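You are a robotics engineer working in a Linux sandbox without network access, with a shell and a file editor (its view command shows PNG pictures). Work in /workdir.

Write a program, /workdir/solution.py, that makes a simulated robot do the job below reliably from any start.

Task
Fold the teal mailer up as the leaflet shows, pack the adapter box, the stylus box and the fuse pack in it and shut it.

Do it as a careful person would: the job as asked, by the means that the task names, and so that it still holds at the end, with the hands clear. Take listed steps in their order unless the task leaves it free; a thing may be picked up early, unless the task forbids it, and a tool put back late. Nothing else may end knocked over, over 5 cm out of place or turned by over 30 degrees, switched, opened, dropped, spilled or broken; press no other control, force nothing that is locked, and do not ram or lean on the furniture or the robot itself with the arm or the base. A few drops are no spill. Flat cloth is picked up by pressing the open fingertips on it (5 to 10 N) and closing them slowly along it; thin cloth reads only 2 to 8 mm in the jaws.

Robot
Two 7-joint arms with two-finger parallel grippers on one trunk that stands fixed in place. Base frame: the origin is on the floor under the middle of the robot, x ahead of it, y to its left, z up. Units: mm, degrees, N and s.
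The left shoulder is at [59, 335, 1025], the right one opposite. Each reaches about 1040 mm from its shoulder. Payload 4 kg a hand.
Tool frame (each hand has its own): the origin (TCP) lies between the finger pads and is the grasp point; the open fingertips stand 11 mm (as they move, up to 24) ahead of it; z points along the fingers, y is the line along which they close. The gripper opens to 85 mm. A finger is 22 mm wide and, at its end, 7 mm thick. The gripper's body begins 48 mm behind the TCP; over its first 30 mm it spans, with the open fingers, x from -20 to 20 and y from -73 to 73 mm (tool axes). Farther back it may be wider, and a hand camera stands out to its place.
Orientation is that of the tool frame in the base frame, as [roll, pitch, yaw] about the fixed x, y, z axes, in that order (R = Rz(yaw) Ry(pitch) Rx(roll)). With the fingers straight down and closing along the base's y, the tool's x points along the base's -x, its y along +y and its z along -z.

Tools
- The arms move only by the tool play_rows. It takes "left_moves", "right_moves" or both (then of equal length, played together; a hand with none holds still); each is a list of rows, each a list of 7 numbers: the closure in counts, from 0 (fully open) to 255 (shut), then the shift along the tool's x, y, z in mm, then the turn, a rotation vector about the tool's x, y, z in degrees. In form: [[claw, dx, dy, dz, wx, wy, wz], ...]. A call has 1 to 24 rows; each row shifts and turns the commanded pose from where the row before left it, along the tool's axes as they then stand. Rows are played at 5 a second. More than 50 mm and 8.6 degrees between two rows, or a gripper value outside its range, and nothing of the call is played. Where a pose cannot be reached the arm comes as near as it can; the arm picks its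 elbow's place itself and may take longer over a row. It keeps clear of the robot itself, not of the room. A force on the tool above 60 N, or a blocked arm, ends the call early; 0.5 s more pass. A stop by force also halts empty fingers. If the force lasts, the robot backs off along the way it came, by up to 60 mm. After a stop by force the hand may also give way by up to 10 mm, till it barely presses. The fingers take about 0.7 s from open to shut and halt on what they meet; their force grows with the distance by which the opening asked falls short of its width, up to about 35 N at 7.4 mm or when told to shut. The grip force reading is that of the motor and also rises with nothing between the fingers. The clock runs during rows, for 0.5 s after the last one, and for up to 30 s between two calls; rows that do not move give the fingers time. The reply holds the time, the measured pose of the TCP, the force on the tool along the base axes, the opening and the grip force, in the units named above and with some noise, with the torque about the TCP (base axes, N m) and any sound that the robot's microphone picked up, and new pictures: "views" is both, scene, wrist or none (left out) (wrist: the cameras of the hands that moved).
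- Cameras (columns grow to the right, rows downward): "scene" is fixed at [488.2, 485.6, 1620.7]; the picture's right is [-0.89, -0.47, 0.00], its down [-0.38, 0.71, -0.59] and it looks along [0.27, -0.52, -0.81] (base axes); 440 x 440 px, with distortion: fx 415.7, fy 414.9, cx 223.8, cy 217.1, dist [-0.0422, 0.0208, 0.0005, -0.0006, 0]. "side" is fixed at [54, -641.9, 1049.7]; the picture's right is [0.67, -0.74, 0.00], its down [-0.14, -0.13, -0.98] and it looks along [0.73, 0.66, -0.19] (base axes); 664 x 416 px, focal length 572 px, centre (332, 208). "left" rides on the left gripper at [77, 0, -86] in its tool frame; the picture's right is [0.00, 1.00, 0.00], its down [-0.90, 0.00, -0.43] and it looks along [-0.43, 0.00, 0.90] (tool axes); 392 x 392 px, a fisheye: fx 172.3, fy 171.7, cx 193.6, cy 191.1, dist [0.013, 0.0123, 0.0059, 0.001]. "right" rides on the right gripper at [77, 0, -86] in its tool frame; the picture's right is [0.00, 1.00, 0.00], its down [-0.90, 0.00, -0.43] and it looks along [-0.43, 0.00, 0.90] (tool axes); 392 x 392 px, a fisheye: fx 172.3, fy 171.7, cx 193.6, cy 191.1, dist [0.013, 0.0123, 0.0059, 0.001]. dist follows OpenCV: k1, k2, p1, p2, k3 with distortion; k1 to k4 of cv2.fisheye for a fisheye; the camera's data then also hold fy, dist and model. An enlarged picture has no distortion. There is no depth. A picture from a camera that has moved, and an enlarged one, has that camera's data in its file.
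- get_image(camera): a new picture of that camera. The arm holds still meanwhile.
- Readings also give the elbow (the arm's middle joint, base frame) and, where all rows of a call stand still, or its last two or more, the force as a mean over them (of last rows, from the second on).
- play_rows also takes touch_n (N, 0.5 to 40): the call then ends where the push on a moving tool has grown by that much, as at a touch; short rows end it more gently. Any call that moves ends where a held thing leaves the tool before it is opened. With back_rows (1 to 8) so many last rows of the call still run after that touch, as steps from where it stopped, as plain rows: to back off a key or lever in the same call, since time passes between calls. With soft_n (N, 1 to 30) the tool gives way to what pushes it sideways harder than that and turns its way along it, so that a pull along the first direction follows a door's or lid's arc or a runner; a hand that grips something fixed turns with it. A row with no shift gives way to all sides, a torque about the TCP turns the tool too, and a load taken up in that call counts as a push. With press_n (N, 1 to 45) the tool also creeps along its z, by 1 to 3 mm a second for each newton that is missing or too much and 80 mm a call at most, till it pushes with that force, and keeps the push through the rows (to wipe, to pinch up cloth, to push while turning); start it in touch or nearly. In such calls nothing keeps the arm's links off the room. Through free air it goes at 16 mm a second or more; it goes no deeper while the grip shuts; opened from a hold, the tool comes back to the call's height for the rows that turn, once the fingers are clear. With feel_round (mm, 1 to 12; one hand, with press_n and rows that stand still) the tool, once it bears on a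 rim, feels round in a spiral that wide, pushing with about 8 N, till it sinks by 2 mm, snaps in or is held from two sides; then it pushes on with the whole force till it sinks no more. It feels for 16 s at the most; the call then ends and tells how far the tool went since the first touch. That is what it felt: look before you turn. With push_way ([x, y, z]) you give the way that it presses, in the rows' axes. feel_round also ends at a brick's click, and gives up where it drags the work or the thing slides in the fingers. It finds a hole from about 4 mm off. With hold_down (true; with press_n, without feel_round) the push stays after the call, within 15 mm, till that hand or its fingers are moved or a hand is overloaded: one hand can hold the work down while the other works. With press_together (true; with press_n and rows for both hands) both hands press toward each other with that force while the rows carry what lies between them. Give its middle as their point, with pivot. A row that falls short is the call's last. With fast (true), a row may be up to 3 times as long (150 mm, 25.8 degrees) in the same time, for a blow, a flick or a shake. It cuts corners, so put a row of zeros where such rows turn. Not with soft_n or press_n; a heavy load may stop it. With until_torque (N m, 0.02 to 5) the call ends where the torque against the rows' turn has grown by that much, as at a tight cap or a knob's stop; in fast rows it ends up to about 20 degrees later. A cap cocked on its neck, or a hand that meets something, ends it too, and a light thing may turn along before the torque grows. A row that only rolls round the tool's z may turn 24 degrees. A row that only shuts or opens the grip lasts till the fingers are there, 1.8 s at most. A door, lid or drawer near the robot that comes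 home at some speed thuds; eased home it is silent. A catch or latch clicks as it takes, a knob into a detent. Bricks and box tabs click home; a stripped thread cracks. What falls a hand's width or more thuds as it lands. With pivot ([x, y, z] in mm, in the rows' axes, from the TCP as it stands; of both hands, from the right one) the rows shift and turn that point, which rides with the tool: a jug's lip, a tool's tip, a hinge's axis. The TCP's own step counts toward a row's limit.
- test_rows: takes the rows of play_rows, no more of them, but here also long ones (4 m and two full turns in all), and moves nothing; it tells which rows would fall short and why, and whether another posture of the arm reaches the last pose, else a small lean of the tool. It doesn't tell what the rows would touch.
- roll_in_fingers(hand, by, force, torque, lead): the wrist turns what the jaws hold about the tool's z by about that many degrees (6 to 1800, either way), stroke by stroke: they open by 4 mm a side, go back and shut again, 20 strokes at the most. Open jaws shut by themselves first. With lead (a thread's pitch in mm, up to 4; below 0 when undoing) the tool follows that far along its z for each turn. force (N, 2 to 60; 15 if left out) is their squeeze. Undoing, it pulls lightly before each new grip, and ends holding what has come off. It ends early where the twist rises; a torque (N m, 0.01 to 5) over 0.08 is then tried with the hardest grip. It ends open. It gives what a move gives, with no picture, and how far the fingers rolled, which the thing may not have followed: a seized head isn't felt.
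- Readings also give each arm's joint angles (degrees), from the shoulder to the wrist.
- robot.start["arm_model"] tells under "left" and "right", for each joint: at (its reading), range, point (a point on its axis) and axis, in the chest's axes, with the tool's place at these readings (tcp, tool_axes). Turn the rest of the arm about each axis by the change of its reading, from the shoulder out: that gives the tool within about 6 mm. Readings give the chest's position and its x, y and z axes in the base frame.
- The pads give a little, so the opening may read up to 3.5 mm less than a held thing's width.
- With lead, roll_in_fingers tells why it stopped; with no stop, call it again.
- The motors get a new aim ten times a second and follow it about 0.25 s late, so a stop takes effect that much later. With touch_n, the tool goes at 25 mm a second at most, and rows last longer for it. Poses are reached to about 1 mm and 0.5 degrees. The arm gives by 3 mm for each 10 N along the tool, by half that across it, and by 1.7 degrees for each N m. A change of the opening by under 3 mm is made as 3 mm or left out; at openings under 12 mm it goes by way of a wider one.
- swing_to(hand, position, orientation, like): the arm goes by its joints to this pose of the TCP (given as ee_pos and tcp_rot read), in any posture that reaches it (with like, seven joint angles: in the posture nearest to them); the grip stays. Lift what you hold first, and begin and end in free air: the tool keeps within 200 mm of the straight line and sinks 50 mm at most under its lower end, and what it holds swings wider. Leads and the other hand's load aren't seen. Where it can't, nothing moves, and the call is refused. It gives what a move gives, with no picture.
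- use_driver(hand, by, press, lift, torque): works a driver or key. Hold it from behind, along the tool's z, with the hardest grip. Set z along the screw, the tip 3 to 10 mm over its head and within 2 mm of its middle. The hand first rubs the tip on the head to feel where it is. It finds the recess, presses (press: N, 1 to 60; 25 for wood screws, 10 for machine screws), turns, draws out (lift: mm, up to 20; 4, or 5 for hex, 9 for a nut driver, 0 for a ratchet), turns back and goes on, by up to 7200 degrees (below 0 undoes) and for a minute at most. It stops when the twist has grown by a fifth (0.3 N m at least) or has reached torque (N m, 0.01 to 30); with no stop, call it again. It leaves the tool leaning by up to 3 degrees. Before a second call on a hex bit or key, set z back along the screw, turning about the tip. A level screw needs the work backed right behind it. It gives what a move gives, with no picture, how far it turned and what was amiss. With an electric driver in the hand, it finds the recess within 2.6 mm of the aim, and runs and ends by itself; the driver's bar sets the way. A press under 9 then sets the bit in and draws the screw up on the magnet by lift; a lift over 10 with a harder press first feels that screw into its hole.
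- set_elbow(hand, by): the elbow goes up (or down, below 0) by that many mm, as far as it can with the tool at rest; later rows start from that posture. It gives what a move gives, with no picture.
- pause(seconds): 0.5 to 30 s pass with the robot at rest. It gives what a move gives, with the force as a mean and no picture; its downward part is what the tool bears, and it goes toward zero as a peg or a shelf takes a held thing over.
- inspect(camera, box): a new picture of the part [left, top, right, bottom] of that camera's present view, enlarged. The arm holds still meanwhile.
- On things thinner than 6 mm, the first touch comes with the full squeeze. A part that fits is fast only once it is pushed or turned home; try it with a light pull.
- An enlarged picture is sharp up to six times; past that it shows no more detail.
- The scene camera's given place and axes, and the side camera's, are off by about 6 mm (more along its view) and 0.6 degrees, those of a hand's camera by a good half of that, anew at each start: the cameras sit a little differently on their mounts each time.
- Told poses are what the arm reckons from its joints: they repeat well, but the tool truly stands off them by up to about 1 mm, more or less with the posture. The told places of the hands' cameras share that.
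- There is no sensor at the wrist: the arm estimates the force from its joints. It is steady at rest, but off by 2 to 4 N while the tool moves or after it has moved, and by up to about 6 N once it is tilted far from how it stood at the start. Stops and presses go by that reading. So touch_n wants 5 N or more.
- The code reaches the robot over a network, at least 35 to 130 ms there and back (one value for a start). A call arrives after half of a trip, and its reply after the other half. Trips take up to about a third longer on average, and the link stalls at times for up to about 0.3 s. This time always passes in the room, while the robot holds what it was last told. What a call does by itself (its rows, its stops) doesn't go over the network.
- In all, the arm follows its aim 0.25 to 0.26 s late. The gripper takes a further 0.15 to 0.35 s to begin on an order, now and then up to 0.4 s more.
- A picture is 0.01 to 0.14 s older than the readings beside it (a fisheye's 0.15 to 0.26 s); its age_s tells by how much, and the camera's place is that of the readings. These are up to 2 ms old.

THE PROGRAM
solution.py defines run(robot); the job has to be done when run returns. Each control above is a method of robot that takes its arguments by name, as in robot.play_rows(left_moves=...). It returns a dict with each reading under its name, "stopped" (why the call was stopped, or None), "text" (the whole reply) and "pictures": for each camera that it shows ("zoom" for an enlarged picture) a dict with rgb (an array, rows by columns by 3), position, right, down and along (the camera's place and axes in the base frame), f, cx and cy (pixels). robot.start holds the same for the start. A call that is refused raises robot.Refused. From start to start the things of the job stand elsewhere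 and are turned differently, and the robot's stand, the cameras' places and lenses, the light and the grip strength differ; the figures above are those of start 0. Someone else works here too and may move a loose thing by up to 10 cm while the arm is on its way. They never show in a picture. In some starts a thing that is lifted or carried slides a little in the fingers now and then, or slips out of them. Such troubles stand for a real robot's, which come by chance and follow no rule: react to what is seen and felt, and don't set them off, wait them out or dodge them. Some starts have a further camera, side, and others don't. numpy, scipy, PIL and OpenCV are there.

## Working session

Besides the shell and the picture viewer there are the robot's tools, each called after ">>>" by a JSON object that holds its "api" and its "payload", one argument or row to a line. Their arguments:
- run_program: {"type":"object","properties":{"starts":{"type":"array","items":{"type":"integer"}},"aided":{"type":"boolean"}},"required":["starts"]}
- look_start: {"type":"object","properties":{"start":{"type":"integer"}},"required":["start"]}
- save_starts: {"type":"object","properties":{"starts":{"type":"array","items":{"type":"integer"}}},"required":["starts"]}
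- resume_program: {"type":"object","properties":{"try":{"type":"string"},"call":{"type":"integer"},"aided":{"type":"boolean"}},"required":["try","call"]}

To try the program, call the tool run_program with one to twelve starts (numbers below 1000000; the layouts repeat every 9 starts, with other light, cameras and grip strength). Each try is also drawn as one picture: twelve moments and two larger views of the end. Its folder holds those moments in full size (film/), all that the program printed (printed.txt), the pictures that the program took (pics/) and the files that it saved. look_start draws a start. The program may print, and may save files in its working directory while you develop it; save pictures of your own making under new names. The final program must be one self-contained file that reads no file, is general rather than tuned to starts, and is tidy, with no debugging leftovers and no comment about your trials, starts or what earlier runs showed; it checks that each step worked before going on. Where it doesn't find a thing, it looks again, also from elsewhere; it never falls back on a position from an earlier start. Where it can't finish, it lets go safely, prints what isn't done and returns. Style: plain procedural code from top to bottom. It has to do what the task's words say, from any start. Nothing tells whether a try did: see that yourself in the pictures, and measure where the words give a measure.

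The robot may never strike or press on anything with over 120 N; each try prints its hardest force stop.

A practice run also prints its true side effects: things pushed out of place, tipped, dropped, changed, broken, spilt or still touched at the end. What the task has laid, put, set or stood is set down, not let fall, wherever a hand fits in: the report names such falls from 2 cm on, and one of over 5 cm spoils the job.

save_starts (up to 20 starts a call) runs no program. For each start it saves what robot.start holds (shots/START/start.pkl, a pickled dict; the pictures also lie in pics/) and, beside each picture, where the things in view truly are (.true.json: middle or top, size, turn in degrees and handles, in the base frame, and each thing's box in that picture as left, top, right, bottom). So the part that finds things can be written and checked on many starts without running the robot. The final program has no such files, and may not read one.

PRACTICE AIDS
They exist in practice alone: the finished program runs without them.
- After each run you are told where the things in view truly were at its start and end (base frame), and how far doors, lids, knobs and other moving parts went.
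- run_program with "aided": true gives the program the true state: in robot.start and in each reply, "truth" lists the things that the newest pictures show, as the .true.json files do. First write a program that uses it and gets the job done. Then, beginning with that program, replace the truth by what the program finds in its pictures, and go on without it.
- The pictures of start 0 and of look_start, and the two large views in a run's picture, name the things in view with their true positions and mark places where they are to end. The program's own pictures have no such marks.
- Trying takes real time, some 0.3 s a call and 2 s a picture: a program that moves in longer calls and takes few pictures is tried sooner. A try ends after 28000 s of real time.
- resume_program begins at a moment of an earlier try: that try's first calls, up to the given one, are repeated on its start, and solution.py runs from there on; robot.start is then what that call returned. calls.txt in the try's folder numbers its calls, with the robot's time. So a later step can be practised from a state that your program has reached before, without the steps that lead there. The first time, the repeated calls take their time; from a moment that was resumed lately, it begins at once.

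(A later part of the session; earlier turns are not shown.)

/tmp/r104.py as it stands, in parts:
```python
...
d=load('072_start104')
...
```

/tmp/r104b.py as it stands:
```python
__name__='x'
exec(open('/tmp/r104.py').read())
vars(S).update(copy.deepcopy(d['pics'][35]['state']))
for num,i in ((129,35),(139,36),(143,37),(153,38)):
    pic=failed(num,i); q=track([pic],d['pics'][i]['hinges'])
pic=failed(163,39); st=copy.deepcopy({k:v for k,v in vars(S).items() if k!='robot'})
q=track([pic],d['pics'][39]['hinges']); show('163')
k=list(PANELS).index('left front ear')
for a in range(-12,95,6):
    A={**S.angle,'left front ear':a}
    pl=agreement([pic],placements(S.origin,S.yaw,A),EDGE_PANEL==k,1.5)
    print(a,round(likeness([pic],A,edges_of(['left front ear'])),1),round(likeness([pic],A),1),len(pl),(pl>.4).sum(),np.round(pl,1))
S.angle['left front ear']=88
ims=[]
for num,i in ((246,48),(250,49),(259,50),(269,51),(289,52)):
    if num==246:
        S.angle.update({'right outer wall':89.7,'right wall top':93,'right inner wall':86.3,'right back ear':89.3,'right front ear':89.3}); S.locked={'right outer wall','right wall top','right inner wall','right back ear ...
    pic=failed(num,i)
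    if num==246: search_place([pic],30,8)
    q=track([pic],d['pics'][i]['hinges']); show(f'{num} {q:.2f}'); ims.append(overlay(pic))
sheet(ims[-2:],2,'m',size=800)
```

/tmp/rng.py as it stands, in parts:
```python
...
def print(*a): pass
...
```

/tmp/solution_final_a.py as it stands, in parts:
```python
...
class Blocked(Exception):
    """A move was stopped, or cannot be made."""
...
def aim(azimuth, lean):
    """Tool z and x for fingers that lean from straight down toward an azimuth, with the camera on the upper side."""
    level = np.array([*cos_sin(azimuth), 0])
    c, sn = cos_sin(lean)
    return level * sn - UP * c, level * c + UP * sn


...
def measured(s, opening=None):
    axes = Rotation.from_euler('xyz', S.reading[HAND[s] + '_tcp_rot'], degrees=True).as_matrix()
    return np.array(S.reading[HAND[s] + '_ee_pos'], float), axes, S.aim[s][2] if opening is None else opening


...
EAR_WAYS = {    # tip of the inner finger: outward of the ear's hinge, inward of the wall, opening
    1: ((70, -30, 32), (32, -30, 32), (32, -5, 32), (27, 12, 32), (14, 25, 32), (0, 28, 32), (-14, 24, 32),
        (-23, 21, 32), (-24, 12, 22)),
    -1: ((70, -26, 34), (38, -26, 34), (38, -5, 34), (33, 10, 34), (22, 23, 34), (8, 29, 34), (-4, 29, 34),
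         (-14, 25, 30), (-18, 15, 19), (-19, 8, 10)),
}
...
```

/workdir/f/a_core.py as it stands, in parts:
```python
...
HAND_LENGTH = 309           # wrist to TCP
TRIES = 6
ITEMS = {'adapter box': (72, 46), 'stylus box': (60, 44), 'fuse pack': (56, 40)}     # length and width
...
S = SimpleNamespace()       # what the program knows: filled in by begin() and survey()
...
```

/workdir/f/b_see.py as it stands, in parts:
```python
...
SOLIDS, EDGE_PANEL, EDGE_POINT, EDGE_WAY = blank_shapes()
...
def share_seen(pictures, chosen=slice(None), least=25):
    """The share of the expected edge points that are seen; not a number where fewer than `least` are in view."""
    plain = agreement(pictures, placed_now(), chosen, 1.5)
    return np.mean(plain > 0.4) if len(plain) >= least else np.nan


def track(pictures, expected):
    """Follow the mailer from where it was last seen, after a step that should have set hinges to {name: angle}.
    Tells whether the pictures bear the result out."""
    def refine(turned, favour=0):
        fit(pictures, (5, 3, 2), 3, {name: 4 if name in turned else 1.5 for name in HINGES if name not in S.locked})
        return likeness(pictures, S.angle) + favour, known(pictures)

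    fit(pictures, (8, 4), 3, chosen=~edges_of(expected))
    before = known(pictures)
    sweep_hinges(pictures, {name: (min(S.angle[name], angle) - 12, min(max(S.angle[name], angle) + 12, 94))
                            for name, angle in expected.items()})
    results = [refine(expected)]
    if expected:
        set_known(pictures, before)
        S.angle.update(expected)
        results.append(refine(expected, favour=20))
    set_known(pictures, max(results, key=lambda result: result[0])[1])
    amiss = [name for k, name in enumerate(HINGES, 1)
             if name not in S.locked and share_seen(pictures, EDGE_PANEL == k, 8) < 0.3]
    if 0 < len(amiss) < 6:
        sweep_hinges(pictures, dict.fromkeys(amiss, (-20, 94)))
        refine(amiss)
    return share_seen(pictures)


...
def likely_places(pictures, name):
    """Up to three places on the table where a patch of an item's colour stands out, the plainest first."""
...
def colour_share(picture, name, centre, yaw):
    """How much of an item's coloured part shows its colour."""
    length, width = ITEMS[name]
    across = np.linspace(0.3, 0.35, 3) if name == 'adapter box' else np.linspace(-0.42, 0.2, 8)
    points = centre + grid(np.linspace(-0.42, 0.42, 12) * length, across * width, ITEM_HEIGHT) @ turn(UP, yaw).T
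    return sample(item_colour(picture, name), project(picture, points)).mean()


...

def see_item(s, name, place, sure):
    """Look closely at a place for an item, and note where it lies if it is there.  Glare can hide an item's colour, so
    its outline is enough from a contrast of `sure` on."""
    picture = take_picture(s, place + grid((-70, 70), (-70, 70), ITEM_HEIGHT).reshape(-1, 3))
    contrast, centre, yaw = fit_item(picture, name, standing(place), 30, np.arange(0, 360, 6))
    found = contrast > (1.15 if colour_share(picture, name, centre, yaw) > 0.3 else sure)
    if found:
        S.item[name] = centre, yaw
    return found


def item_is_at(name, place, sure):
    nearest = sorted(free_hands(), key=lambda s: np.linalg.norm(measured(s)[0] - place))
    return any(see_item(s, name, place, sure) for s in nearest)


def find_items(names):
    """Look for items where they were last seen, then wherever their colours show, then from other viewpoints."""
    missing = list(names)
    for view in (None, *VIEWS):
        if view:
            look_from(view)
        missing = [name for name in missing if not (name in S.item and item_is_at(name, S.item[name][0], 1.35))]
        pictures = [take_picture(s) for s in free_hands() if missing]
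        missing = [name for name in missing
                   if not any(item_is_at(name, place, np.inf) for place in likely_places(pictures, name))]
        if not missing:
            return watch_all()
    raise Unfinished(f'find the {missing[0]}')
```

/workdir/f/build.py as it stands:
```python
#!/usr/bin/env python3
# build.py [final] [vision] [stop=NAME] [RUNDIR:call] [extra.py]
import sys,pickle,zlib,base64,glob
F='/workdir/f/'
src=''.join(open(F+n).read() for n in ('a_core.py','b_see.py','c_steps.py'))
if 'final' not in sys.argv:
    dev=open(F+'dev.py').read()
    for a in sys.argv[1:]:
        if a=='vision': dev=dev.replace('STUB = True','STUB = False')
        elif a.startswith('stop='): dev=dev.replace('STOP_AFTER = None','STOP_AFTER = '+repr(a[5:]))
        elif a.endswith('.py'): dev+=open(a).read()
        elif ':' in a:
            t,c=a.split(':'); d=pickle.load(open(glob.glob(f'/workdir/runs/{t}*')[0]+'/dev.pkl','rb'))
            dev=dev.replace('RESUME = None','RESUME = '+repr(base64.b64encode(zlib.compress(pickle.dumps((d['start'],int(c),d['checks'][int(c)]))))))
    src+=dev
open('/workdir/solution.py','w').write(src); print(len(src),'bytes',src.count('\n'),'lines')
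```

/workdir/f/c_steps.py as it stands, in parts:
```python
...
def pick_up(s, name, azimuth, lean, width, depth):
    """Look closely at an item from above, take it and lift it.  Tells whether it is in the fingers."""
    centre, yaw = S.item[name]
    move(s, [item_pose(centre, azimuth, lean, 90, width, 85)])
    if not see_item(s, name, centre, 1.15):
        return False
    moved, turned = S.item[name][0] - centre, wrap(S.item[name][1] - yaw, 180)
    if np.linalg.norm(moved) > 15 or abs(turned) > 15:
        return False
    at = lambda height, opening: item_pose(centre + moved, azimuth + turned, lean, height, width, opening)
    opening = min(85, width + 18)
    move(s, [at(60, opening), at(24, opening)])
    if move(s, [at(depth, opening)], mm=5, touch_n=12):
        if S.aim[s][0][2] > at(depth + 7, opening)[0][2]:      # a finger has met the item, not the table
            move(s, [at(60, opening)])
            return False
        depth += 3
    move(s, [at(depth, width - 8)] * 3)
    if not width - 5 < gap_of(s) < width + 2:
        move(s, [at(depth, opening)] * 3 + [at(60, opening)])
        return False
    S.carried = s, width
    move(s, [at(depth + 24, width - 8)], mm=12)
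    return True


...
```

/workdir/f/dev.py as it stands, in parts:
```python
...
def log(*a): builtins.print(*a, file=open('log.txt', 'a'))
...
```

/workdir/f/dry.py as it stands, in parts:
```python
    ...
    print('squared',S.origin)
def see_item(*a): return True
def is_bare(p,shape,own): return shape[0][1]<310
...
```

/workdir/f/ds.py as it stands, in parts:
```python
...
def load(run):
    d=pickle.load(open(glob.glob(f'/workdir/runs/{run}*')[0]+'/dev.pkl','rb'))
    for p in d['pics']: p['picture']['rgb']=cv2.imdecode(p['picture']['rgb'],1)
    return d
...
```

```bash
cd /workdir && cp f/b_see.py /tmp/b_see_ctx10.py && cp f/c_steps.py /tmp/c_steps_ctx10.py && cp f/a_core.py /tmp/a_core_ctx10.py && python3 - <<'E'
import re
p='/workdir/f/b_see.py'; s=open(p).read()
def rep(a,b):
    global s
    assert s.count(a)==1,a
    s=s.replace(a,b)
rep("results.append(refine(expected, favour=20))","results.append(refine(expected, favour=12))")
rep("""             if name not in S.locked and share_seen(pictures, EDGE_PANEL == k, 8) < 0.3]""",
    """             if name not in S.locked and share_seen(pictures, EDGE_PANEL == k, 4 if name in expected else 7) < 0.3]""")
rep('''def see_item(s, name, place, sure):
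    """Look closely at a place for an item, and note where it lies if it is there.  Glare can hide an item's colour, so
    its outline is enough from a contrast of `sure` on."""
''','''def see_item(s, name, place, overhead=False):
    """Look closely at a place for an item, and note where it lies if it is there.  A plain outline needs less of the
    item's colour, and none from right overhead, where glare can hide it."""
''')
rep("""    found = contrast > (1.15 if colour_share(picture, name, centre, yaw) > 0.3 else sure)""",
    """    found = contrast > 1.15 and (from_above or colour_share(picture, name, centre, yaw) > (0.04 if contrast > 1.5 else 0.3))""")
s=s.replace("def see_item(s, name, place, overhead=False)","def see_item(s, name, place, from_above=False)").replace("and none from right overhead,","and none from right above,")
rep("""def item_is_at(name, place, sure):""","""def item_is_at(name, place):""")
rep("""any(see_item(s, name, place, sure) for s in nearest)""","""any(see_item(s, name, place) for s in nearest)""")
rep("item_is_at(name, S.item[name][0], 1.35))]","item_is_at(name, S.item[name][0]))]")
rep("""        missing = [name for name in missing
                   if not any(item_is_at(name, place, np.inf) for place in likely_places(pictures, name))]""",
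"""        missing = [name for name in missing if not any(item_is_at(name, place) for place in likely_places(pictures, name))]""")
open(p,'w').write(s)
p='/workdir/f/c_steps.py'; s=open(p).read()
rep("see_item(s, name, centre, 1.15)","see_item(s, name, centre, from_above=True)")
open(p,'w').write(s)
p='/workdir/f/a_core.py'; s=open(p).read()
rep("TRIES = 6","TRIES = 8")
open(p,'w').write(s)
E
sed -i 's/def see_item(\*a): return True/def see_item(*a,**k): return True/' f/dry.py
python3 /tmp/r104b.py 2>&1 | head -1
python3 - <<'E'
import pickle,numpy as np,glob,re
o=pickle.load(open('/tmp/it0.pkl','rb'))+pickle.load(open('/tmp/it1.pkl','rb'))
ok=lambda r:r[4]>1.15 and r[5]>(0.04 if r[4]>1.5 else .3)
old=lambda r:r[4]>(1.15 if r[5]>.3 else 1.35)
v=[r for r in o if r[2]=='item_is_at']
for nm,f in (('old',old),('new',ok)): print(nm,'true accepted',sum(f(r) for r in v if r[7]<5),'of',sum(r[7]<5 for r in v),'near-miss',sum(f(r) for r in v if 12<r[7]<45),'false',sum(f(r) for r in v if r[7]>=45),'of',sum(r[7]>=45 for r in v))
rows=[]
for f in sorted(glob.glob('/workdir/runs/06[56]*/log.txt')+glob.glob('/workdir/runs/072*/log.txt')):
    last=None;name=''
    for l in open(f):
        if l.startswith('==='): name=l
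        m=re.match(r'\s+look at \[\s*([-\d.]+)\s+([-\d.]+)\s+[-\d.]+\s*\] ([-\d.]+)',l)
        if m:
            p=np.array(list(map(float,m.groups())))
            if 'front ear' in name and last is not None: rows.append((p-last)*[1,1 if 'left' in name else -1,1])
            last=p
rows=np.array(rows); print(len(rows),np.percentile(rows,[0,10,50,90,100],axis=0).round(1))
E
grep -h "fold_ear.*fe=1[0-9][0-9]" runs/06[56]*/log.txt | sed 's/.*F //' | awk '{print $1,$4,$5}' | tr '\n' ';' | cut -c1-1500
```

```text
163 [584.1 -58.9 739. ] 1.2 fw=88 bw=84 llw=32 lbe=91 lfe=42 rbe=-14 rfe=-11
old true accepted 338 of 352 near-miss 24 false 164 of 673
new true accepted 338 of 352 near-miss 23 false 0 of 673
46 [[ 0.2  0.  -1.3]
 [ 0.9  0.1 -0.3]
 [ 1.6  0.7 -0. ]
 [ 2.2  1.2  0.2]
 [ 4.9  2.8  0.7]]
2,0,-2 rfe=168 ;0,0,0 lfe=165 ;0,0,-1 rfe=172 fw=89;-2,2,0 lfe=172 ;3,1,2 lfe=165 ;2,0,1 rfe=167 ;2,0,3 fw=89 lfe=165;-1,-1,-2 rfe=165 ;-1,3,-1 lfe=165 fw=89;2,-1,-2 rfe=165 ;1,0,-2 lfe=166 ;-1,-1,0 rfe=168 ;1,1,2 lfe=164 ;0,-1,-2 rfe=166 ;3,3,0 lfe=167 ;1,0,-2 rfe=167 ;1,0,0 rfe=166 ;-1,3,0 fw=89 lfe=167;1,2,0 lfe=165 ;2,-1,-1 rfe=166 fw=89;0,0,-2 lfe=165 ;-1,0,1 rfe=166 fw=88;-1,0,-3 lfe=167 ;0,-2,0 rfe=167 ;1,3,1 lfe=166 ;-1,-2,1 rfe=165 fw=90;-2,-1,0 rfe=168 ;0,5,-2 lfe=167 fw=89;-2,-3,1 rfe=172 fw=90;-1,3,-3 lfe=167 ;2,2,2 lfe=165 fw=88;-3,0,0 rfe=172 fw=90;1,4,0 fw=89 lfe=166;0,-2,-2 rfe=165 ;2,-1,1 rfe=166 ;1,2,0 lfe=164 fw=89;1,3,-2 lfe=166 ;-2,-3,0 rfe=165 fw=89;-1,3,1 fw=90 lfe=164;-1,-1,0 rfe=165 fw=90;1,2,1 lfe=167 fw=88;1,0,-1 rfe=164 fw=89;
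```

```bash
cd /workdir && cat > f/x_weak.py <<'E'

# ---- experiment: the first attempt of each fold is weakened
X = SimpleNamespace(cap=None, seen=set(), stop=None, rng=None)
def capped(f):
    return lambda s, angle, *a, **k: f(s, angle if X.cap is None else min(angle, X.cap), *a, **k)
on_back_wall, on_front_wall, at_tuck, on_raised_wing = map(capped, (on_back_wall, on_front_wall, at_tuck, on_raised_wing))
_ways = dict(EAR_WAYS)
def weak(f, low, high):
    def g(*a):
        key = (f.__name__, *a[:2]); first = key not in X.seen; X.seen.add(key)
        X.rng = X.rng or np.random.default_rng(int(abs(S.robot.start['left_ee_pos'][0] * 10 + S.origin[1] * 100)))
        if first:
            X.cap = int(X.rng.integers(low, high)); log('WEAK', key, X.cap)
            if f.__name__ == 'fold_ear': EAR_WAYS[a[1]] = _ways[a[1]][:X.cap] + _ways[a[1]][X.cap - 1:X.cap] * (len(_ways[a[1]]) - X.cap)
            if f.__name__ in ('roll_side', 'lower_lid'): X.stop = [f.__name__, X.cap]
        try: f(*a)
        finally: X.cap = X.stop = None; EAR_WAYS.update(_ways)
    return g
_move = move
def move(s, way, **o):
    r = _move(s, way, **o)
    if X.stop and sys._getframe(1).f_code.co_name == X.stop[0]:
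        X.stop[1] -= 1
        if X.stop[1] == 0: X.stop = None; S.aim[s] = measured(s); raise Blocked('simulated stop')
    return r
fold_back_wall = weak(fold_back_wall, 100, 150); fold_front_wall = weak(fold_front_wall, 70, 140)
fold_ear = weak(fold_ear, 5, 9); fold_tuck = weak(fold_tuck, 60, 105); fold_wing = weak(fold_wing, 70, 145)
roll_side = weak(roll_side, 2, 7); lower_lid = weak(lower_lid, 3, 7)
E
python3 f/build.py f/x_weak.py
```

```text
84532 bytes 1857 lines
```

>>> {"api": "run_program", "payload": {
  "starts": [104,111,108,109,105,107],
  "aided": true
}}

```text
start 104: the program ran to its end; ended at 998 s after 370 calls; force stops 1, the hardest at 64 N; side effects: none; picture: runs/073_start104/film.png
truly, at the start (base frame, mm): teal mailer middle [609.0, -61.0, 741.0], turned -79.0 degrees; adapter box middle [716.0, 197.0, 748.0], turned -96.0 degrees; teal mailer inside top [613.0, -60.0, 743.0], turned -79.0 degrees; stylus box middle [803.0, 189.0, 748.0], turned -121.0 degrees; fuse pack middle [849.0, -390.0, 748.0], turned -77.0 degrees; teal mailer left inner wall middle [572.0, 129.0, 741.0], turned to -0.0 degrees (shut 90.0, open 0.0); teal mailer left wall top middle [578.0, 96.0, 741.0], turned to -0.0 degrees (shut 90.0, open 0.0); teal mailer left outer wall middle [585.0, 62.0, 741.0], turned to -0.0 degrees (shut 90.0, open 0.0); teal mailer left front ear middle [508.0, 34.0, 741.0], turned to -0.0 degrees (shut 90.0, open 0.0); teal mailer right front ear middle [551.0, -187.0, 741.0], turned to -0.0 degrees (shut 90.0, open 0.0); teal mailer front wall middle [528.0, -77.0, 741.0], turned to 0.0 degrees (shut 90.0, open 0.0); teal mailer left back ear middle [668.0, 65.0, 741.0], turned to 0.0 degrees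 (shut 90.0, open 0.0); teal mailer right outer wall middle [633.0, -183.0, 741.0], turned to -0.0 degrees (shut 90.0, open 0.0); teal mailer right wall top middle [640.0, -218.0, 741.0], turned to -0.0 degrees (shut 90.0, open 0.0); teal mailer right inner wall middle [647.0, -251.0, 741.0], turned to -0.0 degrees (shut 90.0, open 0.0); teal mailer left lid wing middle [750.0, 74.0, 741.0], turned to 0.0 degrees (shut 90.0, open 0.0)
truly, at the end (base frame, mm): teal mailer middle [594.0, -58.0, 741.0], turned -94.0 degrees; adapter box middle [716.0, 197.0, 748.0], turned -96.0 degrees; teal mailer inside top [598.0, -58.0, 743.0], turned -94.0 degrees; stylus box middle [803.0, 189.0, 748.0], turned -121.0 degrees; fuse pack middle [849.0, -390.0, 748.0], turned -77.0 degrees; teal mailer left lid wing middle [663.0, 39.0, 854.0], turned to 30.3 degrees (shut 90.0, open 0.0); teal mailer right lid wing middle [659.0, -168.0, 852.0], turned to 0.1 degrees (shut 90.0, open 0.0); teal mailer right inner wall middle [584.0, -202.0, 819.0], turned to 94.2 degrees (shut 90.0, open 0.0); teal mailer tuck flap middle [681.0, -64.0, 929.0], turned to 0.1 degrees (shut 90.0, open 0.0); teal mailer right wall top middle [585.0, -194.0, 790.0], turned to -64.2 degrees (shut 90.0, open 0.0); teal mailer left front ear middle [569.0, 34.0, 773.0], turned to 88.6 degrees (shut 90.0, open 0.0); teal mailer lid middle [667.0, -63.0, 852.0], turned to -0.1 degrees (shut 90.0, open 0.0); teal mailer right back ear middle [623.0, -154.0, 775.0], turned to 79.3 degrees (shut 90.0, open 0.0); teal mailer right outer wall middle [586.0, -171.0, 766.0], turned to 51.0 degrees (shut 90.0, open 0.0); teal mailer left back ear middle [636.0, 30.0, 775.0], turned to 87.6 degrees (shut 90.0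, open 0.0); teal mailer right front ear middle [557.0, -147.0, 773.0], turned to 86.7 degrees (shut 90.0, open 0.0)
truly, parts that move: teal mailer left inner wall turns from 90 (shut) to 0 (open) degrees: -0 at the start, -0 to -0 on the way, -0 at the end; teal mailer left wall top turns from 90 (shut) to 0 (open) degrees: -0 at the start, -0 to 0.3 on the way, 0 at the end; teal mailer left outer wall turns from 90 (shut) to 0 (open) degrees: -0 at the start, -0.3 to 1 on the way, 0.4 at the end; teal mailer left front ear turns from 90 (shut) to 0 (open) degrees: -0 at the start, -27.8 to 166.6 on the way, 88.6 at the end; teal mailer right front ear turns from 90 (shut) to 0 (open) degrees: -0 at the start, -27.8 to 164.8 on the way, 86.7 at the end; teal mailer front wall turns from 90 (shut) to 0 (open) degrees: 0 at the start, 0 to 148.6 on the way, 85.4 at the end; teal mailer left back ear turns from 90 (shut) to 0 (open) degrees: 0 at the start, -33.7 to 154.2 on the way, 87.6 at the end; teal mailer right outer wall turns from 90 (shut) to 0 (open) degrees: -0 at the start, -0.2 to 90.5 on the way, 51 at the end
Stopped while trying to lock the right side wall: simulated stop
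Stopped while trying to lock the right side wall: stopped in row 9 (right hand): the force on the tool passed its limit at 64 N (the readings are from after the stop); the commanded pose is now the measured one
Gave up at: lock the right side wall.  Not done: fold the mailer, pack the adapter box, pack the stylus box, pack the fuse pack, shut the mailer.
calls 370 clock 998.1 real 1134 last ['lift the right side panel']

start 111: the program ran to its end; ended at 1167 s after 422 calls; force stops 4, the hardest at 65 N; side effects: none; picture: runs/073_start111/film.png
truly, at the start (base frame, mm): teal mailer middle [598.0, -29.0, 741.0], turned -90.0 degrees; adapter box middle [707.0, 247.0, 748.0], turned -89.0 degrees; teal mailer inside top [602.0, -29.0, 743.0], turned -90.0 degrees; stylus box middle [813.0, 240.0, 748.0], turned -95.0 degrees; fuse pack middle [864.0, -249.0, 748.0], turned -78.0 degrees; teal mailer right front ear middle [517.0, -142.0, 741.0], turned to -0.0 degrees (shut 90.0, open 0.0); teal mailer left inner wall middle [597.0, 165.0, 741.0], turned to -0.0 degrees (shut 90.0, open 0.0); teal mailer right wall top middle [599.0, -188.0, 741.0], turned to -0.0 degrees (shut 90.0, open 0.0); teal mailer right outer wall middle [599.0, -154.0, 741.0], turned to -0.0 degrees (shut 90.0, open 0.0); teal mailer right inner wall middle [599.0, -222.0, 741.0], turned to -0.0 degrees (shut 90.0, open 0.0); teal mailer left wall top middle [597.0, 131.0, 741.0], turned to -0.0 degrees (shut 90.0, open 0.0); teal mailer left front ear middle [516.0, 84.0, 741.0], turned to -0.0 degrees (shut 90.0, open 0.0); teal mailer left outer wall middle [597.0, 96.0, 741.0], turned to -0.0 degrees (shut 90.0, open 0.0); teal mailer front wall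 middle [515.0, -29.0, 741.0], turned to 0.0 degrees (shut 90.0, open 0.0); teal mailer right back ear middle [680.0, -141.0, 741.0], turned to 0.0 degrees (shut 90.0, open 0.0); teal mailer left back ear middle [679.0, 84.0, 741.0], turned to 0.0 degrees (shut 90.0, open 0.0)
truly, at the end (base frame, mm): teal mailer middle [626.0, -4.0, 767.0], turned -97.0 degrees; adapter box middle [712.0, 247.0, 748.0], turned -82.0 degrees; teal mailer inside top [631.0, -4.0, 766.0], turned -97.0 degrees; stylus box middle [813.0, 240.0, 748.0], turned -95.0 degrees; fuse pack middle [864.0, -249.0, 748.0], turned -78.0 degrees; teal mailer right inner wall middle [658.0, -119.0, 848.0], turned to 89.5 degrees (shut 90.0, open 0.0); teal mailer left front ear middle [602.0, 92.0, 828.0], turned to 83.0 degrees (shut 90.0, open 0.0); teal mailer right wall top middle [643.0, -116.0, 821.0], turned to -73.1 degrees (shut 90.0, open 0.0); teal mailer right front ear middle [581.0, -88.0, 827.0], turned to 93.0 degrees (shut 90.0, open 0.0); teal mailer right outer wall middle [629.0, -105.0, 793.0], turned to 78.0 degrees (shut 90.0, open 0.0); teal mailer left inner wall middle [649.0, 189.0, 767.0], turned to -0.1 degrees (shut 90.0, open 0.0); teal mailer left wall top middle [645.0, 155.0, 767.0], turned to -0.1 degrees (shut 90.0, open 0.0); teal mailer left outer wall middle [641.0, 121.0, 767.0], turned to 0.0 degrees (shut 90.0, open 0.0); teal mailer front wall middle [570.0, 3.0, 820.0], turned to 40.1 degrees (shut 90.0, open 0.0); teal mailer right back ear middle [691.0, -101.0, 764.0], turned to 91.1 degrees (shut 90.0, open 0.0); teal mailer left back ear middle [712.0, 78.0, 765.0], turned to 86.9 degrees (shut 90.0, open 0.0)
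truly, parts that move: teal mailer right front ear turns from 90 (shut) to 0 (open) degrees: -0 at the start, -28 to 155.6 on the way, 93 at the end; teal mailer left inner wall turns from 90 (shut) to 0 (open) degrees: -0 at the start, -0.1 to -0 on the way, -0.1 at the end; teal mailer right wall top turns from 90 (shut) to 0 (open) degrees: -0 at the start, -140 to 52.8 on the way, -73.1 at the end; teal mailer right outer wall turns from 90 (shut) to 0 (open) degrees: -0 at the start, -0.2 to 136.6 on the way, 78 at the end; teal mailer right inner wall turns from 90 (shut) to 0 (open) degrees: -0 at the start, -0 to 165.3 on the way, 89.5 at the end; teal mailer left wall top turns from 90 (shut) to 0 (open) degrees: -0 at the start, -0.1 to 0.2 on the way, -0.1 at the end; teal mailer left front ear turns from 90 (shut) to 0 (open) degrees: -0 at the start, -28 to 163.8 on the way, 83 at the end; teal mailer left outer wall turns from 90 (shut) to 0 (open) degrees: -0 at the start, -0.2 to 0.3 on the way, 0 at the end
Stopped while trying to lock the right side wall: simulated stop
Stopped while trying to lock the right side wall: stopped in row 6 (left hand): the force on the tool passed its limit at 60 N (the readings are from after the stop); the commanded pose is now the measured one
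Stopped while trying to lock the right side wall: stopped in row 7 (right hand): the force on the tool passed its limit at 64 N (the readings are from after the stop); the commanded pose is now the measured one
Stopped while trying to lock the right side wall: stopped in row 8 (right hand): the force on the tool passed its limit at 63 N (the readings are from after the stop); the commanded pose is now the measured one
Stopped while trying to lock the right side wall: stopped in row 8 (right hand): the force on the tool passed its limit at 65 N (the readings are from after the stop); the commanded pose is now the measured one
Gave up at: lock the right side wall.  Not done: fold the mailer, pack the adapter box, pack the stylus box, pack the fuse pack, shut the mailer.
calls 422 clock 1167.0 real 1309 last ['lift the right side panel']

start 108: the program ran to its end; ended at 1044 s after 385 calls; force stops 5, the hardest at 66 N; side effects: none; picture: runs/073_start108/film.png
truly, at the start (base frame, mm): teal mailer middle [615.0, 56.0, 741.0], turned -99.0 degrees; adapter box middle [742.0, 316.0, 748.0], turned -94.0 degrees; teal mailer inside top [619.0, 55.0, 743.0], turned -99.0 degrees; stylus box middle [842.0, 252.0, 748.0], turned -107.0 degrees; fuse pack middle [822.0, -365.0, 748.0], turned -115.0 degrees; teal mailer right front ear middle [516.0, -42.0, 741.0], turned to -0.0 degrees (shut 90.0, open 0.0); teal mailer left front ear middle [553.0, 180.0, 741.0], turned to -0.0 degrees (shut 90.0, open 0.0); teal mailer right inner wall middle [583.0, -136.0, 741.0], turned to -0.0 degrees (shut 90.0, open 0.0); teal mailer right wall top middle [589.0, -102.0, 741.0], turned to -0.0 degrees (shut 90.0, open 0.0); teal mailer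 right outer wall middle [595.0, -68.0, 741.0], turned to -0.0 degrees (shut 90.0, open 0.0); teal mailer left wall top middle [641.0, 213.0, 741.0], turned to -0.0 degrees (shut 90.0, open 0.0); teal mailer left outer wall middle [636.0, 179.0, 741.0], turned to -0.0 degrees (shut 90.0, open 0.0); teal mailer left inner wall middle [647.0, 247.0, 741.0], turned to -0.0 degrees (shut 90.0, open 0.0); teal mailer front wall middle [533.0, 69.0, 741.0], turned to -0.0 degrees (shut 90.0, open 0.0); teal mailer right back ear middle [677.0, -69.0, 741.0], turned to 0.0 degrees (shut 90.0, open 0.0); teal mailer left back ear middle [714.0, 153.0, 741.0], turned to 0.0 degrees (shut 90.0, open 0.0)
truly, at the end (base frame, mm): teal mailer middle [643.0, 43.0, 742.0], turned -73.0 degrees; adapter box middle [742.0, 316.0, 748.0], turned -94.0 degrees; teal mailer inside top [647.0, 44.0, 743.0], turned -73.0 degrees; stylus box middle [842.0, 252.0, 748.0], turned -107.0 degrees; fuse pack middle [822.0, -365.0, 748.0], turned -115.0 degrees; teal mailer left inner wall middle [608.0, 157.0, 833.0], turned to 84.3 degrees (shut 90.0, open 0.0); teal mailer left wall top middle [610.0, 150.0, 803.0], turned to -78.2 degrees (shut 90.0, open 0.0); teal mailer right front ear middle [614.0, -67.0, 778.0], turned to 73.7 degrees (shut 90.0, open 0.0); teal mailer left lid wing middle [756.0, 188.0, 795.0], turned to 0.3 degrees (shut 90.0, open 0.0); teal mailer left back ear middle [680.0, 150.0, 776.0], turned to 86.0 degrees (shut 90.0, open 0.0); teal mailer left outer wall middle [613.0, 139.0, 772.0], turned to 76.1 degrees (shut 90.0, open 0.0); teal mailer left front ear middle [560.0, 109.0, 778.0], turned to 96.0 degrees (shut 90.0, open 0.0); teal mailer right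 inner wall middle [700.0, -142.0, 742.0], turned to 0.4 degrees (shut 90.0, open 0.0); teal mailer right wall top middle [690.0, -110.0, 742.0], turned to 0.4 degrees (shut 90.0, open 0.0); teal mailer right outer wall middle [680.0, -76.0, 742.0], turned to 0.0 degrees (shut 90.0, open 0.0); teal mailer right back ear middle [735.0, -27.0, 775.0], turned to 78.9 degrees (shut 90.0, open 0.0)
truly, parts that move: teal mailer right front ear turns from 90 (shut) to 0 (open) degrees: -0 at the start, -28.2 to 167.7 on the way, 73.7 at the end; teal mailer left front ear turns from 90 (shut) to 0 (open) degrees: -0 at the start, -28.2 to 165.7 on the way, 96 at the end; teal mailer right inner wall turns from 90 (shut) to 0 (open) degrees: -0 at the start, -0 to 0.9 on the way, 0.4 at the end; teal mailer right wall top turns from 90 (shut) to 0 (open) degrees: -0 at the start, -0 to 1.2 on the way, 0.4 at the end; teal mailer right outer wall turns from 90 (shut) to 0 (open) degrees: -0 at the start, -0.1 to 11.3 on the way, 0 at the end; teal mailer left wall top turns from 90 (shut) to 0 (open) degrees: -0 at the start, -140 to 39.4 on the way, -78.2 at the end; teal mailer left outer wall turns from 90 (shut) to 0 (open) degrees: -0 at the start, -0.2 to 135.4 on the way, 76.1 at the end; teal mailer left inner wall turns from 90 (shut) to 0 (open) degrees: -0 at the start, -0 to 168.1 on the way, 84.3 at the end
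Stopped while trying to lock the left side wall: simulated stop
Stopped while trying to lock the left side wall: stopped in row 6 (right hand): the force on the tool passed its limit at 60 N (the readings are from after the stop); the commanded pose is now the measured one
Stopped while trying to lock the left side wall: stopped in row 9 (left hand): the force on the tool passed its limit at 63 N (the readings are from after the stop); the commanded pose is now the measured one
Stopped while trying to lock the left side wall: stopped in row 8 (left hand): the force on the tool passed its limit at 66 N (the readings are from after the stop); the commanded pose is now the measured one
Stopped while trying to lock the left side wall: stopped in row 5 (left hand): the force on the tool passed its limit at 63 N (the readings are from after the stop); the commanded pose is now the measured one
Stopped while trying to lock the left side wall: stopped in row 3 (left hand): the force on the tool passed its limit at 60 N (the readings are from after the stop) (hand on the other arm); the commanded pose is now the measured one
Gave up at: lock the left side wall.  Not done: fold the mailer, pack the adapter box, pack the stylus box, pack the fuse pack, shut the mailer.
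calls 385 clock 1040.5 real 1213 last ['lift the left side panel']

start 109: the program ran to its end; ended at 1187 s after 448 calls; force stops 4, the hardest at 68 N; side effects: none; picture: runs/073_start109/film.png
truly, at the start (base frame, mm): teal mailer middle [596.0, 66.0, 741.0], turned -79.0 degrees; adapter box middle [706.0, 310.0, 748.0], turned -87.0 degrees; teal mailer inside top [600.0, 67.0, 743.0], turned -79.0 degrees; stylus box middle [863.0, 270.0, 748.0], turned -74.0 degrees; fuse pack middle [708.0, -250.0, 748.0], turned -112.0 degrees; teal mailer right front ear middle [539.0, -60.0, 741.0], turned to -0.0 degrees (shut 90.0, open 0.0); teal mailer front wall middle [515.0, 50.0, 741.0], turned to 0.0 degrees (shut 90.0, open 0.0); teal mailer left inner wall middle [558.0, 256.0, 741.0], turned to -0.0 degrees (shut 90.0, open 0.0); teal mailer right outer wall middle [621.0, -57.0, 741.0], turned to -0.0 degrees (shut 90.0, open 0.0); teal mailer right wall top middle [628.0, -91.0, 741.0], turned to -0.0 degrees (shut 90.0, open 0.0); teal mailer right inner wall middle [635.0, -124.0, 741.0], turned to -0.0 degrees (shut 90.0, open 0.0); teal mailer left wall top middle [565.0, 223.0, 741.0], turned to -0.0 degrees (shut 90.0, open 0.0); teal mailer left outer wall middle [572.0, 189.0, 741.0], turned to -0.0 degrees (shut 90.0, open 0.0); teal mailer left front ear middle [494.0, 160.0, 741.0], turned to -0.0 degrees (shut 90.0, open 0.0); teal mailer left back ear middle [654.0, 192.0, 741.0], turned to 0.0 degrees (shut 90.0, open 0.0); teal mailer right back ear middle [699.0, -28.0, 741.0], turned to 0.0 degrees (shut 90.0, open 0.0)
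truly, at the end (base frame, mm): teal mailer middle [602.0, 96.0, 742.0], turned -73.0 degrees; adapter box middle [706.0, 310.0, 748.0], turned -87.0 degrees; teal mailer inside top [606.0, 97.0, 743.0], turned -73.0 degrees; stylus box middle [863.0, 270.0, 748.0], turned -74.0 degrees; fuse pack middle [708.0, -250.0, 748.0], turned -112.0 degrees; teal mailer left inner wall middle [568.0, 210.0, 832.0], turned to 88.8 degrees (shut 90.0, open 0.0); teal mailer left wall top middle [568.0, 208.0, 801.0], turned to -67.7 degrees (shut 90.0, open 0.0); teal mailer left lid wing middle [713.0, 239.0, 801.0], turned to 0.2 degrees (shut 90.0, open 0.0); teal mailer right front ear middle [573.0, -11.0, 778.0], turned to 78.3 degrees (shut 90.0, open 0.0); teal mailer left back ear middle [638.0, 203.0, 777.0], turned to 85.5 degrees (shut 90.0, open 0.0); teal mailer left outer wall middle [572.0, 195.0, 772.0], turned to 71.4 degrees (shut 90.0, open 0.0); teal mailer left front ear middle [520.0, 165.0, 778.0], turned to 90.3 degrees (shut 90.0, open 0.0); teal mailer right inner wall middle [658.0, -89.0, 743.0], turned to 0.6 degrees (shut 90.0, open 0.0); teal mailer right back ear middle [691.0, 28.0, 777.0], turned to 86.0 degrees (shut 90.0, open 0.0); teal mailer right wall top middle [649.0, -57.0, 742.0], turned to 0.7 degrees (shut 90.0, open 0.0); teal mailer right outer wall middle [638.0, -23.0, 742.0], turned to 0.2 degrees (shut 90.0, open 0.0)
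truly, parts that move: teal mailer right front ear turns from 90 (shut) to 0 (open) degrees: -0 at the start, -28 to 165.2 on the way, 78.3 at the end; teal mailer front wall turns from 90 (shut) to 0 (open) degrees: 0 at the start, 0 to 148.7 on the way, 42.5 at the end; teal mailer left inner wall turns from 90 (shut) to 0 (open) degrees: -0 at the start, -0 to 167.7 on the way, 88.8 at the end; teal mailer right outer wall turns from 90 (shut) to 0 (open) degrees: -0 at the start, -0.1 to 11.7 on the way, 0.2 at the end; teal mailer right wall top turns from 90 (shut) to 0 (open) degrees: -0 at the start, -0.1 to 1.2 on the way, 0.7 at the end; teal mailer right inner wall turns from 90 (shut) to 0 (open) degrees: -0 at the start, -0 to 0.9 on the way, 0.6 at the end; teal mailer left wall top turns from 90 (shut) to 0 (open) degrees: -0 at the start, -140 to 52.2 on the way, -67.7 at the end; teal mailer left outer wall turns from 90 (shut) to 0 (open) degrees: -0 at the start, -0.2 to 136.3 on the way, 71.4 at the end
Stopped while trying to lock the left side wall: simulated stop
Stopped while trying to lock the left side wall: stopped in row 6 (right hand): the force on the tool passed its limit at 65 N (the readings are from after the stop); the commanded pose is now the measured one
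Stopped while trying to lock the left side wall: stopped in row 9 (left hand): the force on the tool passed its limit at 64 N (the readings are from after the stop); the commanded pose is now the measured one
Stopped while trying to lock the left side wall: stopped in row 8 (left hand): the force on the tool passed its limit at 66 N (the readings are from after the stop); the commanded pose is now the measured one
Stopped while trying to lock the left side wall: stopped in row 4 (left hand): the force on the tool passed its limit at 68 N (the readings are from after the stop); the commanded pose is now the measured one
Gave up at: lock the left side wall.  Not done: fold the mailer, pack the adapter box, pack the stylus box, pack the fuse pack, shut the mailer.
calls 448 clock 1187.0 real 1326 last ['lift the left side panel']

start 105: the program ran to its end; ended at 1552 s after 622 calls; force stops 4, the hardest at 62 N; side effects: none; picture: runs/073_start105/film.png
truly, at the start (base frame, mm): teal mailer middle [624.0, -121.0, 741.0], turned -68.0 degrees; adapter box middle [566.0, 211.0, 748.0], turned -101.0 degrees; teal mailer inside top [627.0, -119.0, 743.0], turned -68.0 degrees; stylus box middle [668.0, 165.0, 748.0], turned -78.0 degrees; fuse pack middle [823.0, -344.0, 748.0], turned -138.0 degrees; teal mailer right front ear middle [591.0, -256.0, 741.0], turned to -0.0 degrees (shut 90.0, open 0.0); teal mailer front wall middle [547.0, -152.0, 741.0], turned to 0.0 degrees (shut 90.0, open 0.0); teal mailer right outer wall middle [672.0, -236.0, 741.0], turned to -0.0 degrees (shut 90.0, open 0.0); teal mailer right wall top middle [685.0, -269.0, 741.0], turned to -0.0 degrees (shut 90.0, open 0.0); teal mailer right inner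 wall middle [698.0, -300.0, 741.0], turned to -0.0 degrees (shut 90.0, open 0.0); teal mailer left inner wall middle [550.0, 58.0, 741.0], turned to -0.0 degrees (shut 90.0, open 0.0); teal mailer left front ear middle [505.0, -48.0, 741.0], turned to -0.0 degrees (shut 90.0, open 0.0); teal mailer left wall top middle [563.0, 27.0, 741.0], turned to -0.0 degrees (shut 90.0, open 0.0); teal mailer right back ear middle [742.0, -194.0, 741.0], turned to 0.0 degrees (shut 90.0, open 0.0); teal mailer left outer wall middle [576.0, -5.0, 741.0], turned to -0.0 degrees (shut 90.0, open 0.0); teal mailer back wall middle [701.0, -89.0, 741.0], turned to -0.0 degrees (shut 90.0, open 0.0)
truly, at the end (base frame, mm): teal mailer middle [604.0, -54.0, 741.0], turned -90.0 degrees; adapter box middle [568.0, 233.0, 748.0], turned -91.0 degrees; teal mailer inside top [608.0, -54.0, 743.0], turned -90.0 degrees; stylus box middle [668.0, 175.0, 748.0], turned -87.0 degrees; fuse pack middle [823.0, -344.0, 748.0], turned -138.0 degrees; teal mailer left lid wing middle [658.0, 51.0, 854.0], turned to -3.0 degrees (shut 90.0, open 0.0); teal mailer right lid wing middle [658.0, -159.0, 854.0], turned to 0.1 degrees (shut 90.0, open 0.0); teal mailer tuck flap middle [659.0, -54.0, 932.0], turned to 0.1 degrees (shut 90.0, open 0.0); teal mailer right wall top middle [604.0, -144.0, 805.0], turned to 83.5 degrees (shut 90.0, open 0.0); teal mailer left inner wall middle [603.0, 95.0, 781.0], turned to 92.7 degrees (shut 90.0, open 0.0); teal mailer lid middle [657.0, -54.0, 854.0], turned to -0.7 degrees (shut 90.0, open 0.0); teal mailer right outer wall middle [604.0, -148.0, 773.0], turned to 89.6 degrees (shut 90.0, open 0.0); teal mailer right inner wall middle [604.0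, -141.0, 775.0], turned to 95.8 degrees (shut 90.0, open 0.0); teal mailer left front ear middle [575.0, 37.0, 771.0], turned to 87.2 degrees (shut 90.0, open 0.0); teal mailer left back ear middle [632.0, 38.0, 772.0], turned to 85.4 degrees (shut 90.0, open 0.0); teal mailer right front ear middle [576.0, -145.0, 771.0], turned to 89.5 degrees (shut 90.0, open 0.0)
truly, parts that move: teal mailer right front ear turns from 90 (shut) to 0 (open) degrees: -0 at the start, -27.9 to 164.6 on the way, 89.5 at the end; teal mailer front wall turns from 90 (shut) to 0 (open) degrees: 0 at the start, 0 to 148.6 on the way, 91.1 at the end; teal mailer right outer wall turns from 90 (shut) to 0 (open) degrees: -0 at the start, -0.2 to 92 on the way, 89.6 at the end; teal mailer right wall top turns from 90 (shut) to 0 (open) degrees: -0 at the start, -18.8 to 87.1 on the way, 83.5 at the end; teal mailer right inner wall turns from 90 (shut) to 0 (open) degrees: -0 at the start, -0 to 134.6 on the way, 95.8 at the end; teal mailer left inner wall turns from 90 (shut) to 0 (open) degrees: -0 at the start, -0.1 to 154.1 on the way, 92.7 at the end; teal mailer left front ear turns from 90 (shut) to 0 (open) degrees: -0 at the start, -27.9 to 166 on the way, 87.2 at the end; teal mailer left wall top turns from 90 (shut) to 0 (open) degrees: -0 at the start, -0 to 29.6 on the way, 13.2 at the end
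Stopped while trying to lock the right side wall: simulated stop
Stopped while trying to lock the right side wall: stopped in row 6 (left hand): the force on the tool passed its limit at 60 N (the readings are from after the stop); the commanded pose is now the measured one
Stopped while trying to lock the right side wall: stopped in row 6 (left hand): the force on the tool passed its limit at 60 N (the readings are from after the stop); the commanded pose is now the measured one
Stopped while trying to lock the right side wall: stopped in row 6 (left hand): the force on the tool passed its limit at 60 N (the readings are from after the stop); the commanded pose is now the measured one
Stopped while trying to lock the right side wall: stopped in row 3 (right hand): the force on the tool passed its limit at 62 N (the readings are from after the stop); the commanded pose is now the measured one
Stopped while trying to lock the left side wall: simulated stop
Gave up at: lock the left side wall.  Not done: fold the mailer, pack the adapter box, pack the stylus box, pack the fuse pack, shut the mailer.
calls 622 clock 1552.0 real 1760 last ['lift the left side panel']

start 107: the program ran to its end; ended at 1206 s after 456 calls; force stops 5, the hardest at 61 N; side effects: none; picture: runs/073_start107/film.png
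truly, at the start (base frame, mm): teal mailer middle [611.0, -16.0, 741.0], turned -99.0 degrees; adapter box middle [748.0, 164.0, 748.0], turned -97.0 degrees; teal mailer inside top [615.0, -17.0, 743.0], turned -99.0 degrees; stylus box middle [700.0, 263.0, 748.0], turned -64.0 degrees; fuse pack middle [761.0, -296.0, 748.0], turned -92.0 degrees; teal mailer left front ear middle [549.0, 108.0, 741.0], turned to -0.0 degrees (shut 90.0, open 0.0); teal mailer left inner wall middle [642.0, 175.0, 741.0], turned to -0.0 degrees (shut 90.0, open 0.0); teal mailer left wall top middle [637.0, 141.0, 741.0], turned to -0.0 degrees (shut 90.0, open 0.0); teal mailer left outer wall middle [631.0, 107.0, 741.0], turned to -0.0 degrees (shut 90.0, open 0.0); teal mailer front wall middle [530.0, -3.0, 741.0], turned to 0.0 degrees (shut 90.0, open 0.0); teal mailer left back ear middle [710.0, 82.0, 741.0], turned to 0.0 degrees (shut 90.0, open 0.0); teal mailer right inner wall middle [581.0, -208.0, 741.0], turned to -0.0 degrees (shut 90.0, open 0.0); teal mailer right wall top middle [586.0, -174.0, 741.0], turned to -0.0 degrees (shut 90.0, open 0.0); teal mailer right front ear middle [513.0, -115.0, 741.0], turned to -0.0 degrees (shut 90.0, open 0.0); teal mailer right outer wall middle [592.0, -140.0, 741.0], turned to -0.0 degrees (shut 90.0, open 0.0); teal mailer back wall middle [694.0, -30.0, 741.0], turned to -0.0 degrees (shut 90.0, open 0.0)
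truly, at the end (base frame, mm): teal mailer middle [621.0, 66.0, 741.0], turned -100.0 degrees; adapter box middle [782.0, 201.0, 748.0], turned -90.0 degrees; teal mailer inside top [625.0, 65.0, 743.0], turned -100.0 degrees; stylus box middle [727.0, 284.0, 748.0], turned -84.0 degrees; fuse pack middle [761.0, -296.0, 748.0], turned -92.0 degrees; teal mailer left lid wing middle [690.0, 157.0, 855.0], turned to 29.7 degrees (shut 90.0, open 0.0); teal mailer right lid wing middle [665.0, -49.0, 854.0], turned to 0.2 degrees (shut 90.0, open 0.0); teal mailer tuck flap middle [692.0, 53.0, 931.0], turned to 0.1 degrees (shut 90.0, open 0.0); teal mailer right inner wall middle [598.0, -59.0, 816.0], turned to 75.2 degrees (shut 90.0, open 0.0); teal mailer right wall top middle [596.0, -73.0, 788.0], turned to 3.4 degrees (shut 90.0, open 0.0); teal mailer left front ear middle [604.0, 163.0, 774.0], turned to 82.4 degrees (shut 90.0, open 0.0); teal mailer lid middle [683.0, 54.0, 854.0], turned to -0.4 degrees (shut 90.0, open 0.0); teal mailer left back ear middle [669.0, 150.0, 774.0], turned to 87.1 degrees (shut 90.0, open 0.0); teal mailer right back ear middle [636.0, -33.0, 774.0], turned to 79.4 degrees (shut 90.0, open 0.0); teal mailer right outer wall middle [600.0, -49.0, 763.0], turned to 43.9 degrees (shut 90.0, open 0.0); teal mailer right front ear middle [572.0, -18.0, 775.0], turned to 86.5 degrees (shut 90.0, open 0.0)
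truly, parts that move: teal mailer left front ear turns from 90 (shut) to 0 (open) degrees: -0 at the start, -27.8 to 164 on the way, 82.4 at the end; teal mailer left inner wall turns from 90 (shut) to 0 (open) degrees: -0 at the start, -0.1 to -0 on the way, -0 at the end; teal mailer left wall top turns from 90 (shut) to 0 (open) degrees: -0 at the start, -0 to 0.1 on the way, 0 at the end; teal mailer left outer wall turns from 90 (shut) to 0 (open) degrees: -0 at the start, -0.1 to 0.7 on the way, 0.1 at the end; teal mailer front wall turns from 90 (shut) to 0 (open) degrees: 0 at the start, 0 to 148.6 on the way, 81.6 at the end; teal mailer left back ear turns from 90 (shut) to 0 (open) degrees: 0 at the start, -30.5 to 155.2 on the way, 87.1 at the end; teal mailer right inner wall turns from 90 (shut) to 0 (open) degrees: -0 at the start, -0 to 133.8 on the way, 75.2 at the end; teal mailer right wall top turns from 90 (shut) to 0 (open) degrees: -0 at the start, -17.7 to 47 on the way, 3.4 at the end
Stopped while trying to lock the right side wall: simulated stop
Stopped while trying to lock the right side wall: stopped in row 6 (left hand): the force on the tool passed its limit at 60 N (the readings are from after the stop); the commanded pose is now the measured one
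Stopped while trying to lock the right side wall: stopped in row 6 (left hand): the force on the tool passed its limit at 60 N (the readings are from after the stop); the commanded pose is now the measured one
Stopped while trying to lock the right side wall: stopped in row 6 (left hand): the force on the tool passed its limit at 60 N (the readings are from after the stop); the commanded pose is now the measured one
Stopped while trying to lock the right side wall: stopped in row 4 (right hand): the force on the tool passed its limit at 61 N (the readings are from after the stop); the commanded pose is now the measured one
Stopped while trying to lock the right side wall: stopped in row 6 (left hand): the force on the tool passed its limit at 60 N (the readings are from after the stop); the commanded pose is now the measured one
Gave up at: lock the right side wall.  Not done: fold the mailer, pack the adapter box, pack the stylus box, pack the fuse pack, shut the mailer.
calls 456 clock 1201.9 real 1373 last ['lift the right side panel']
```

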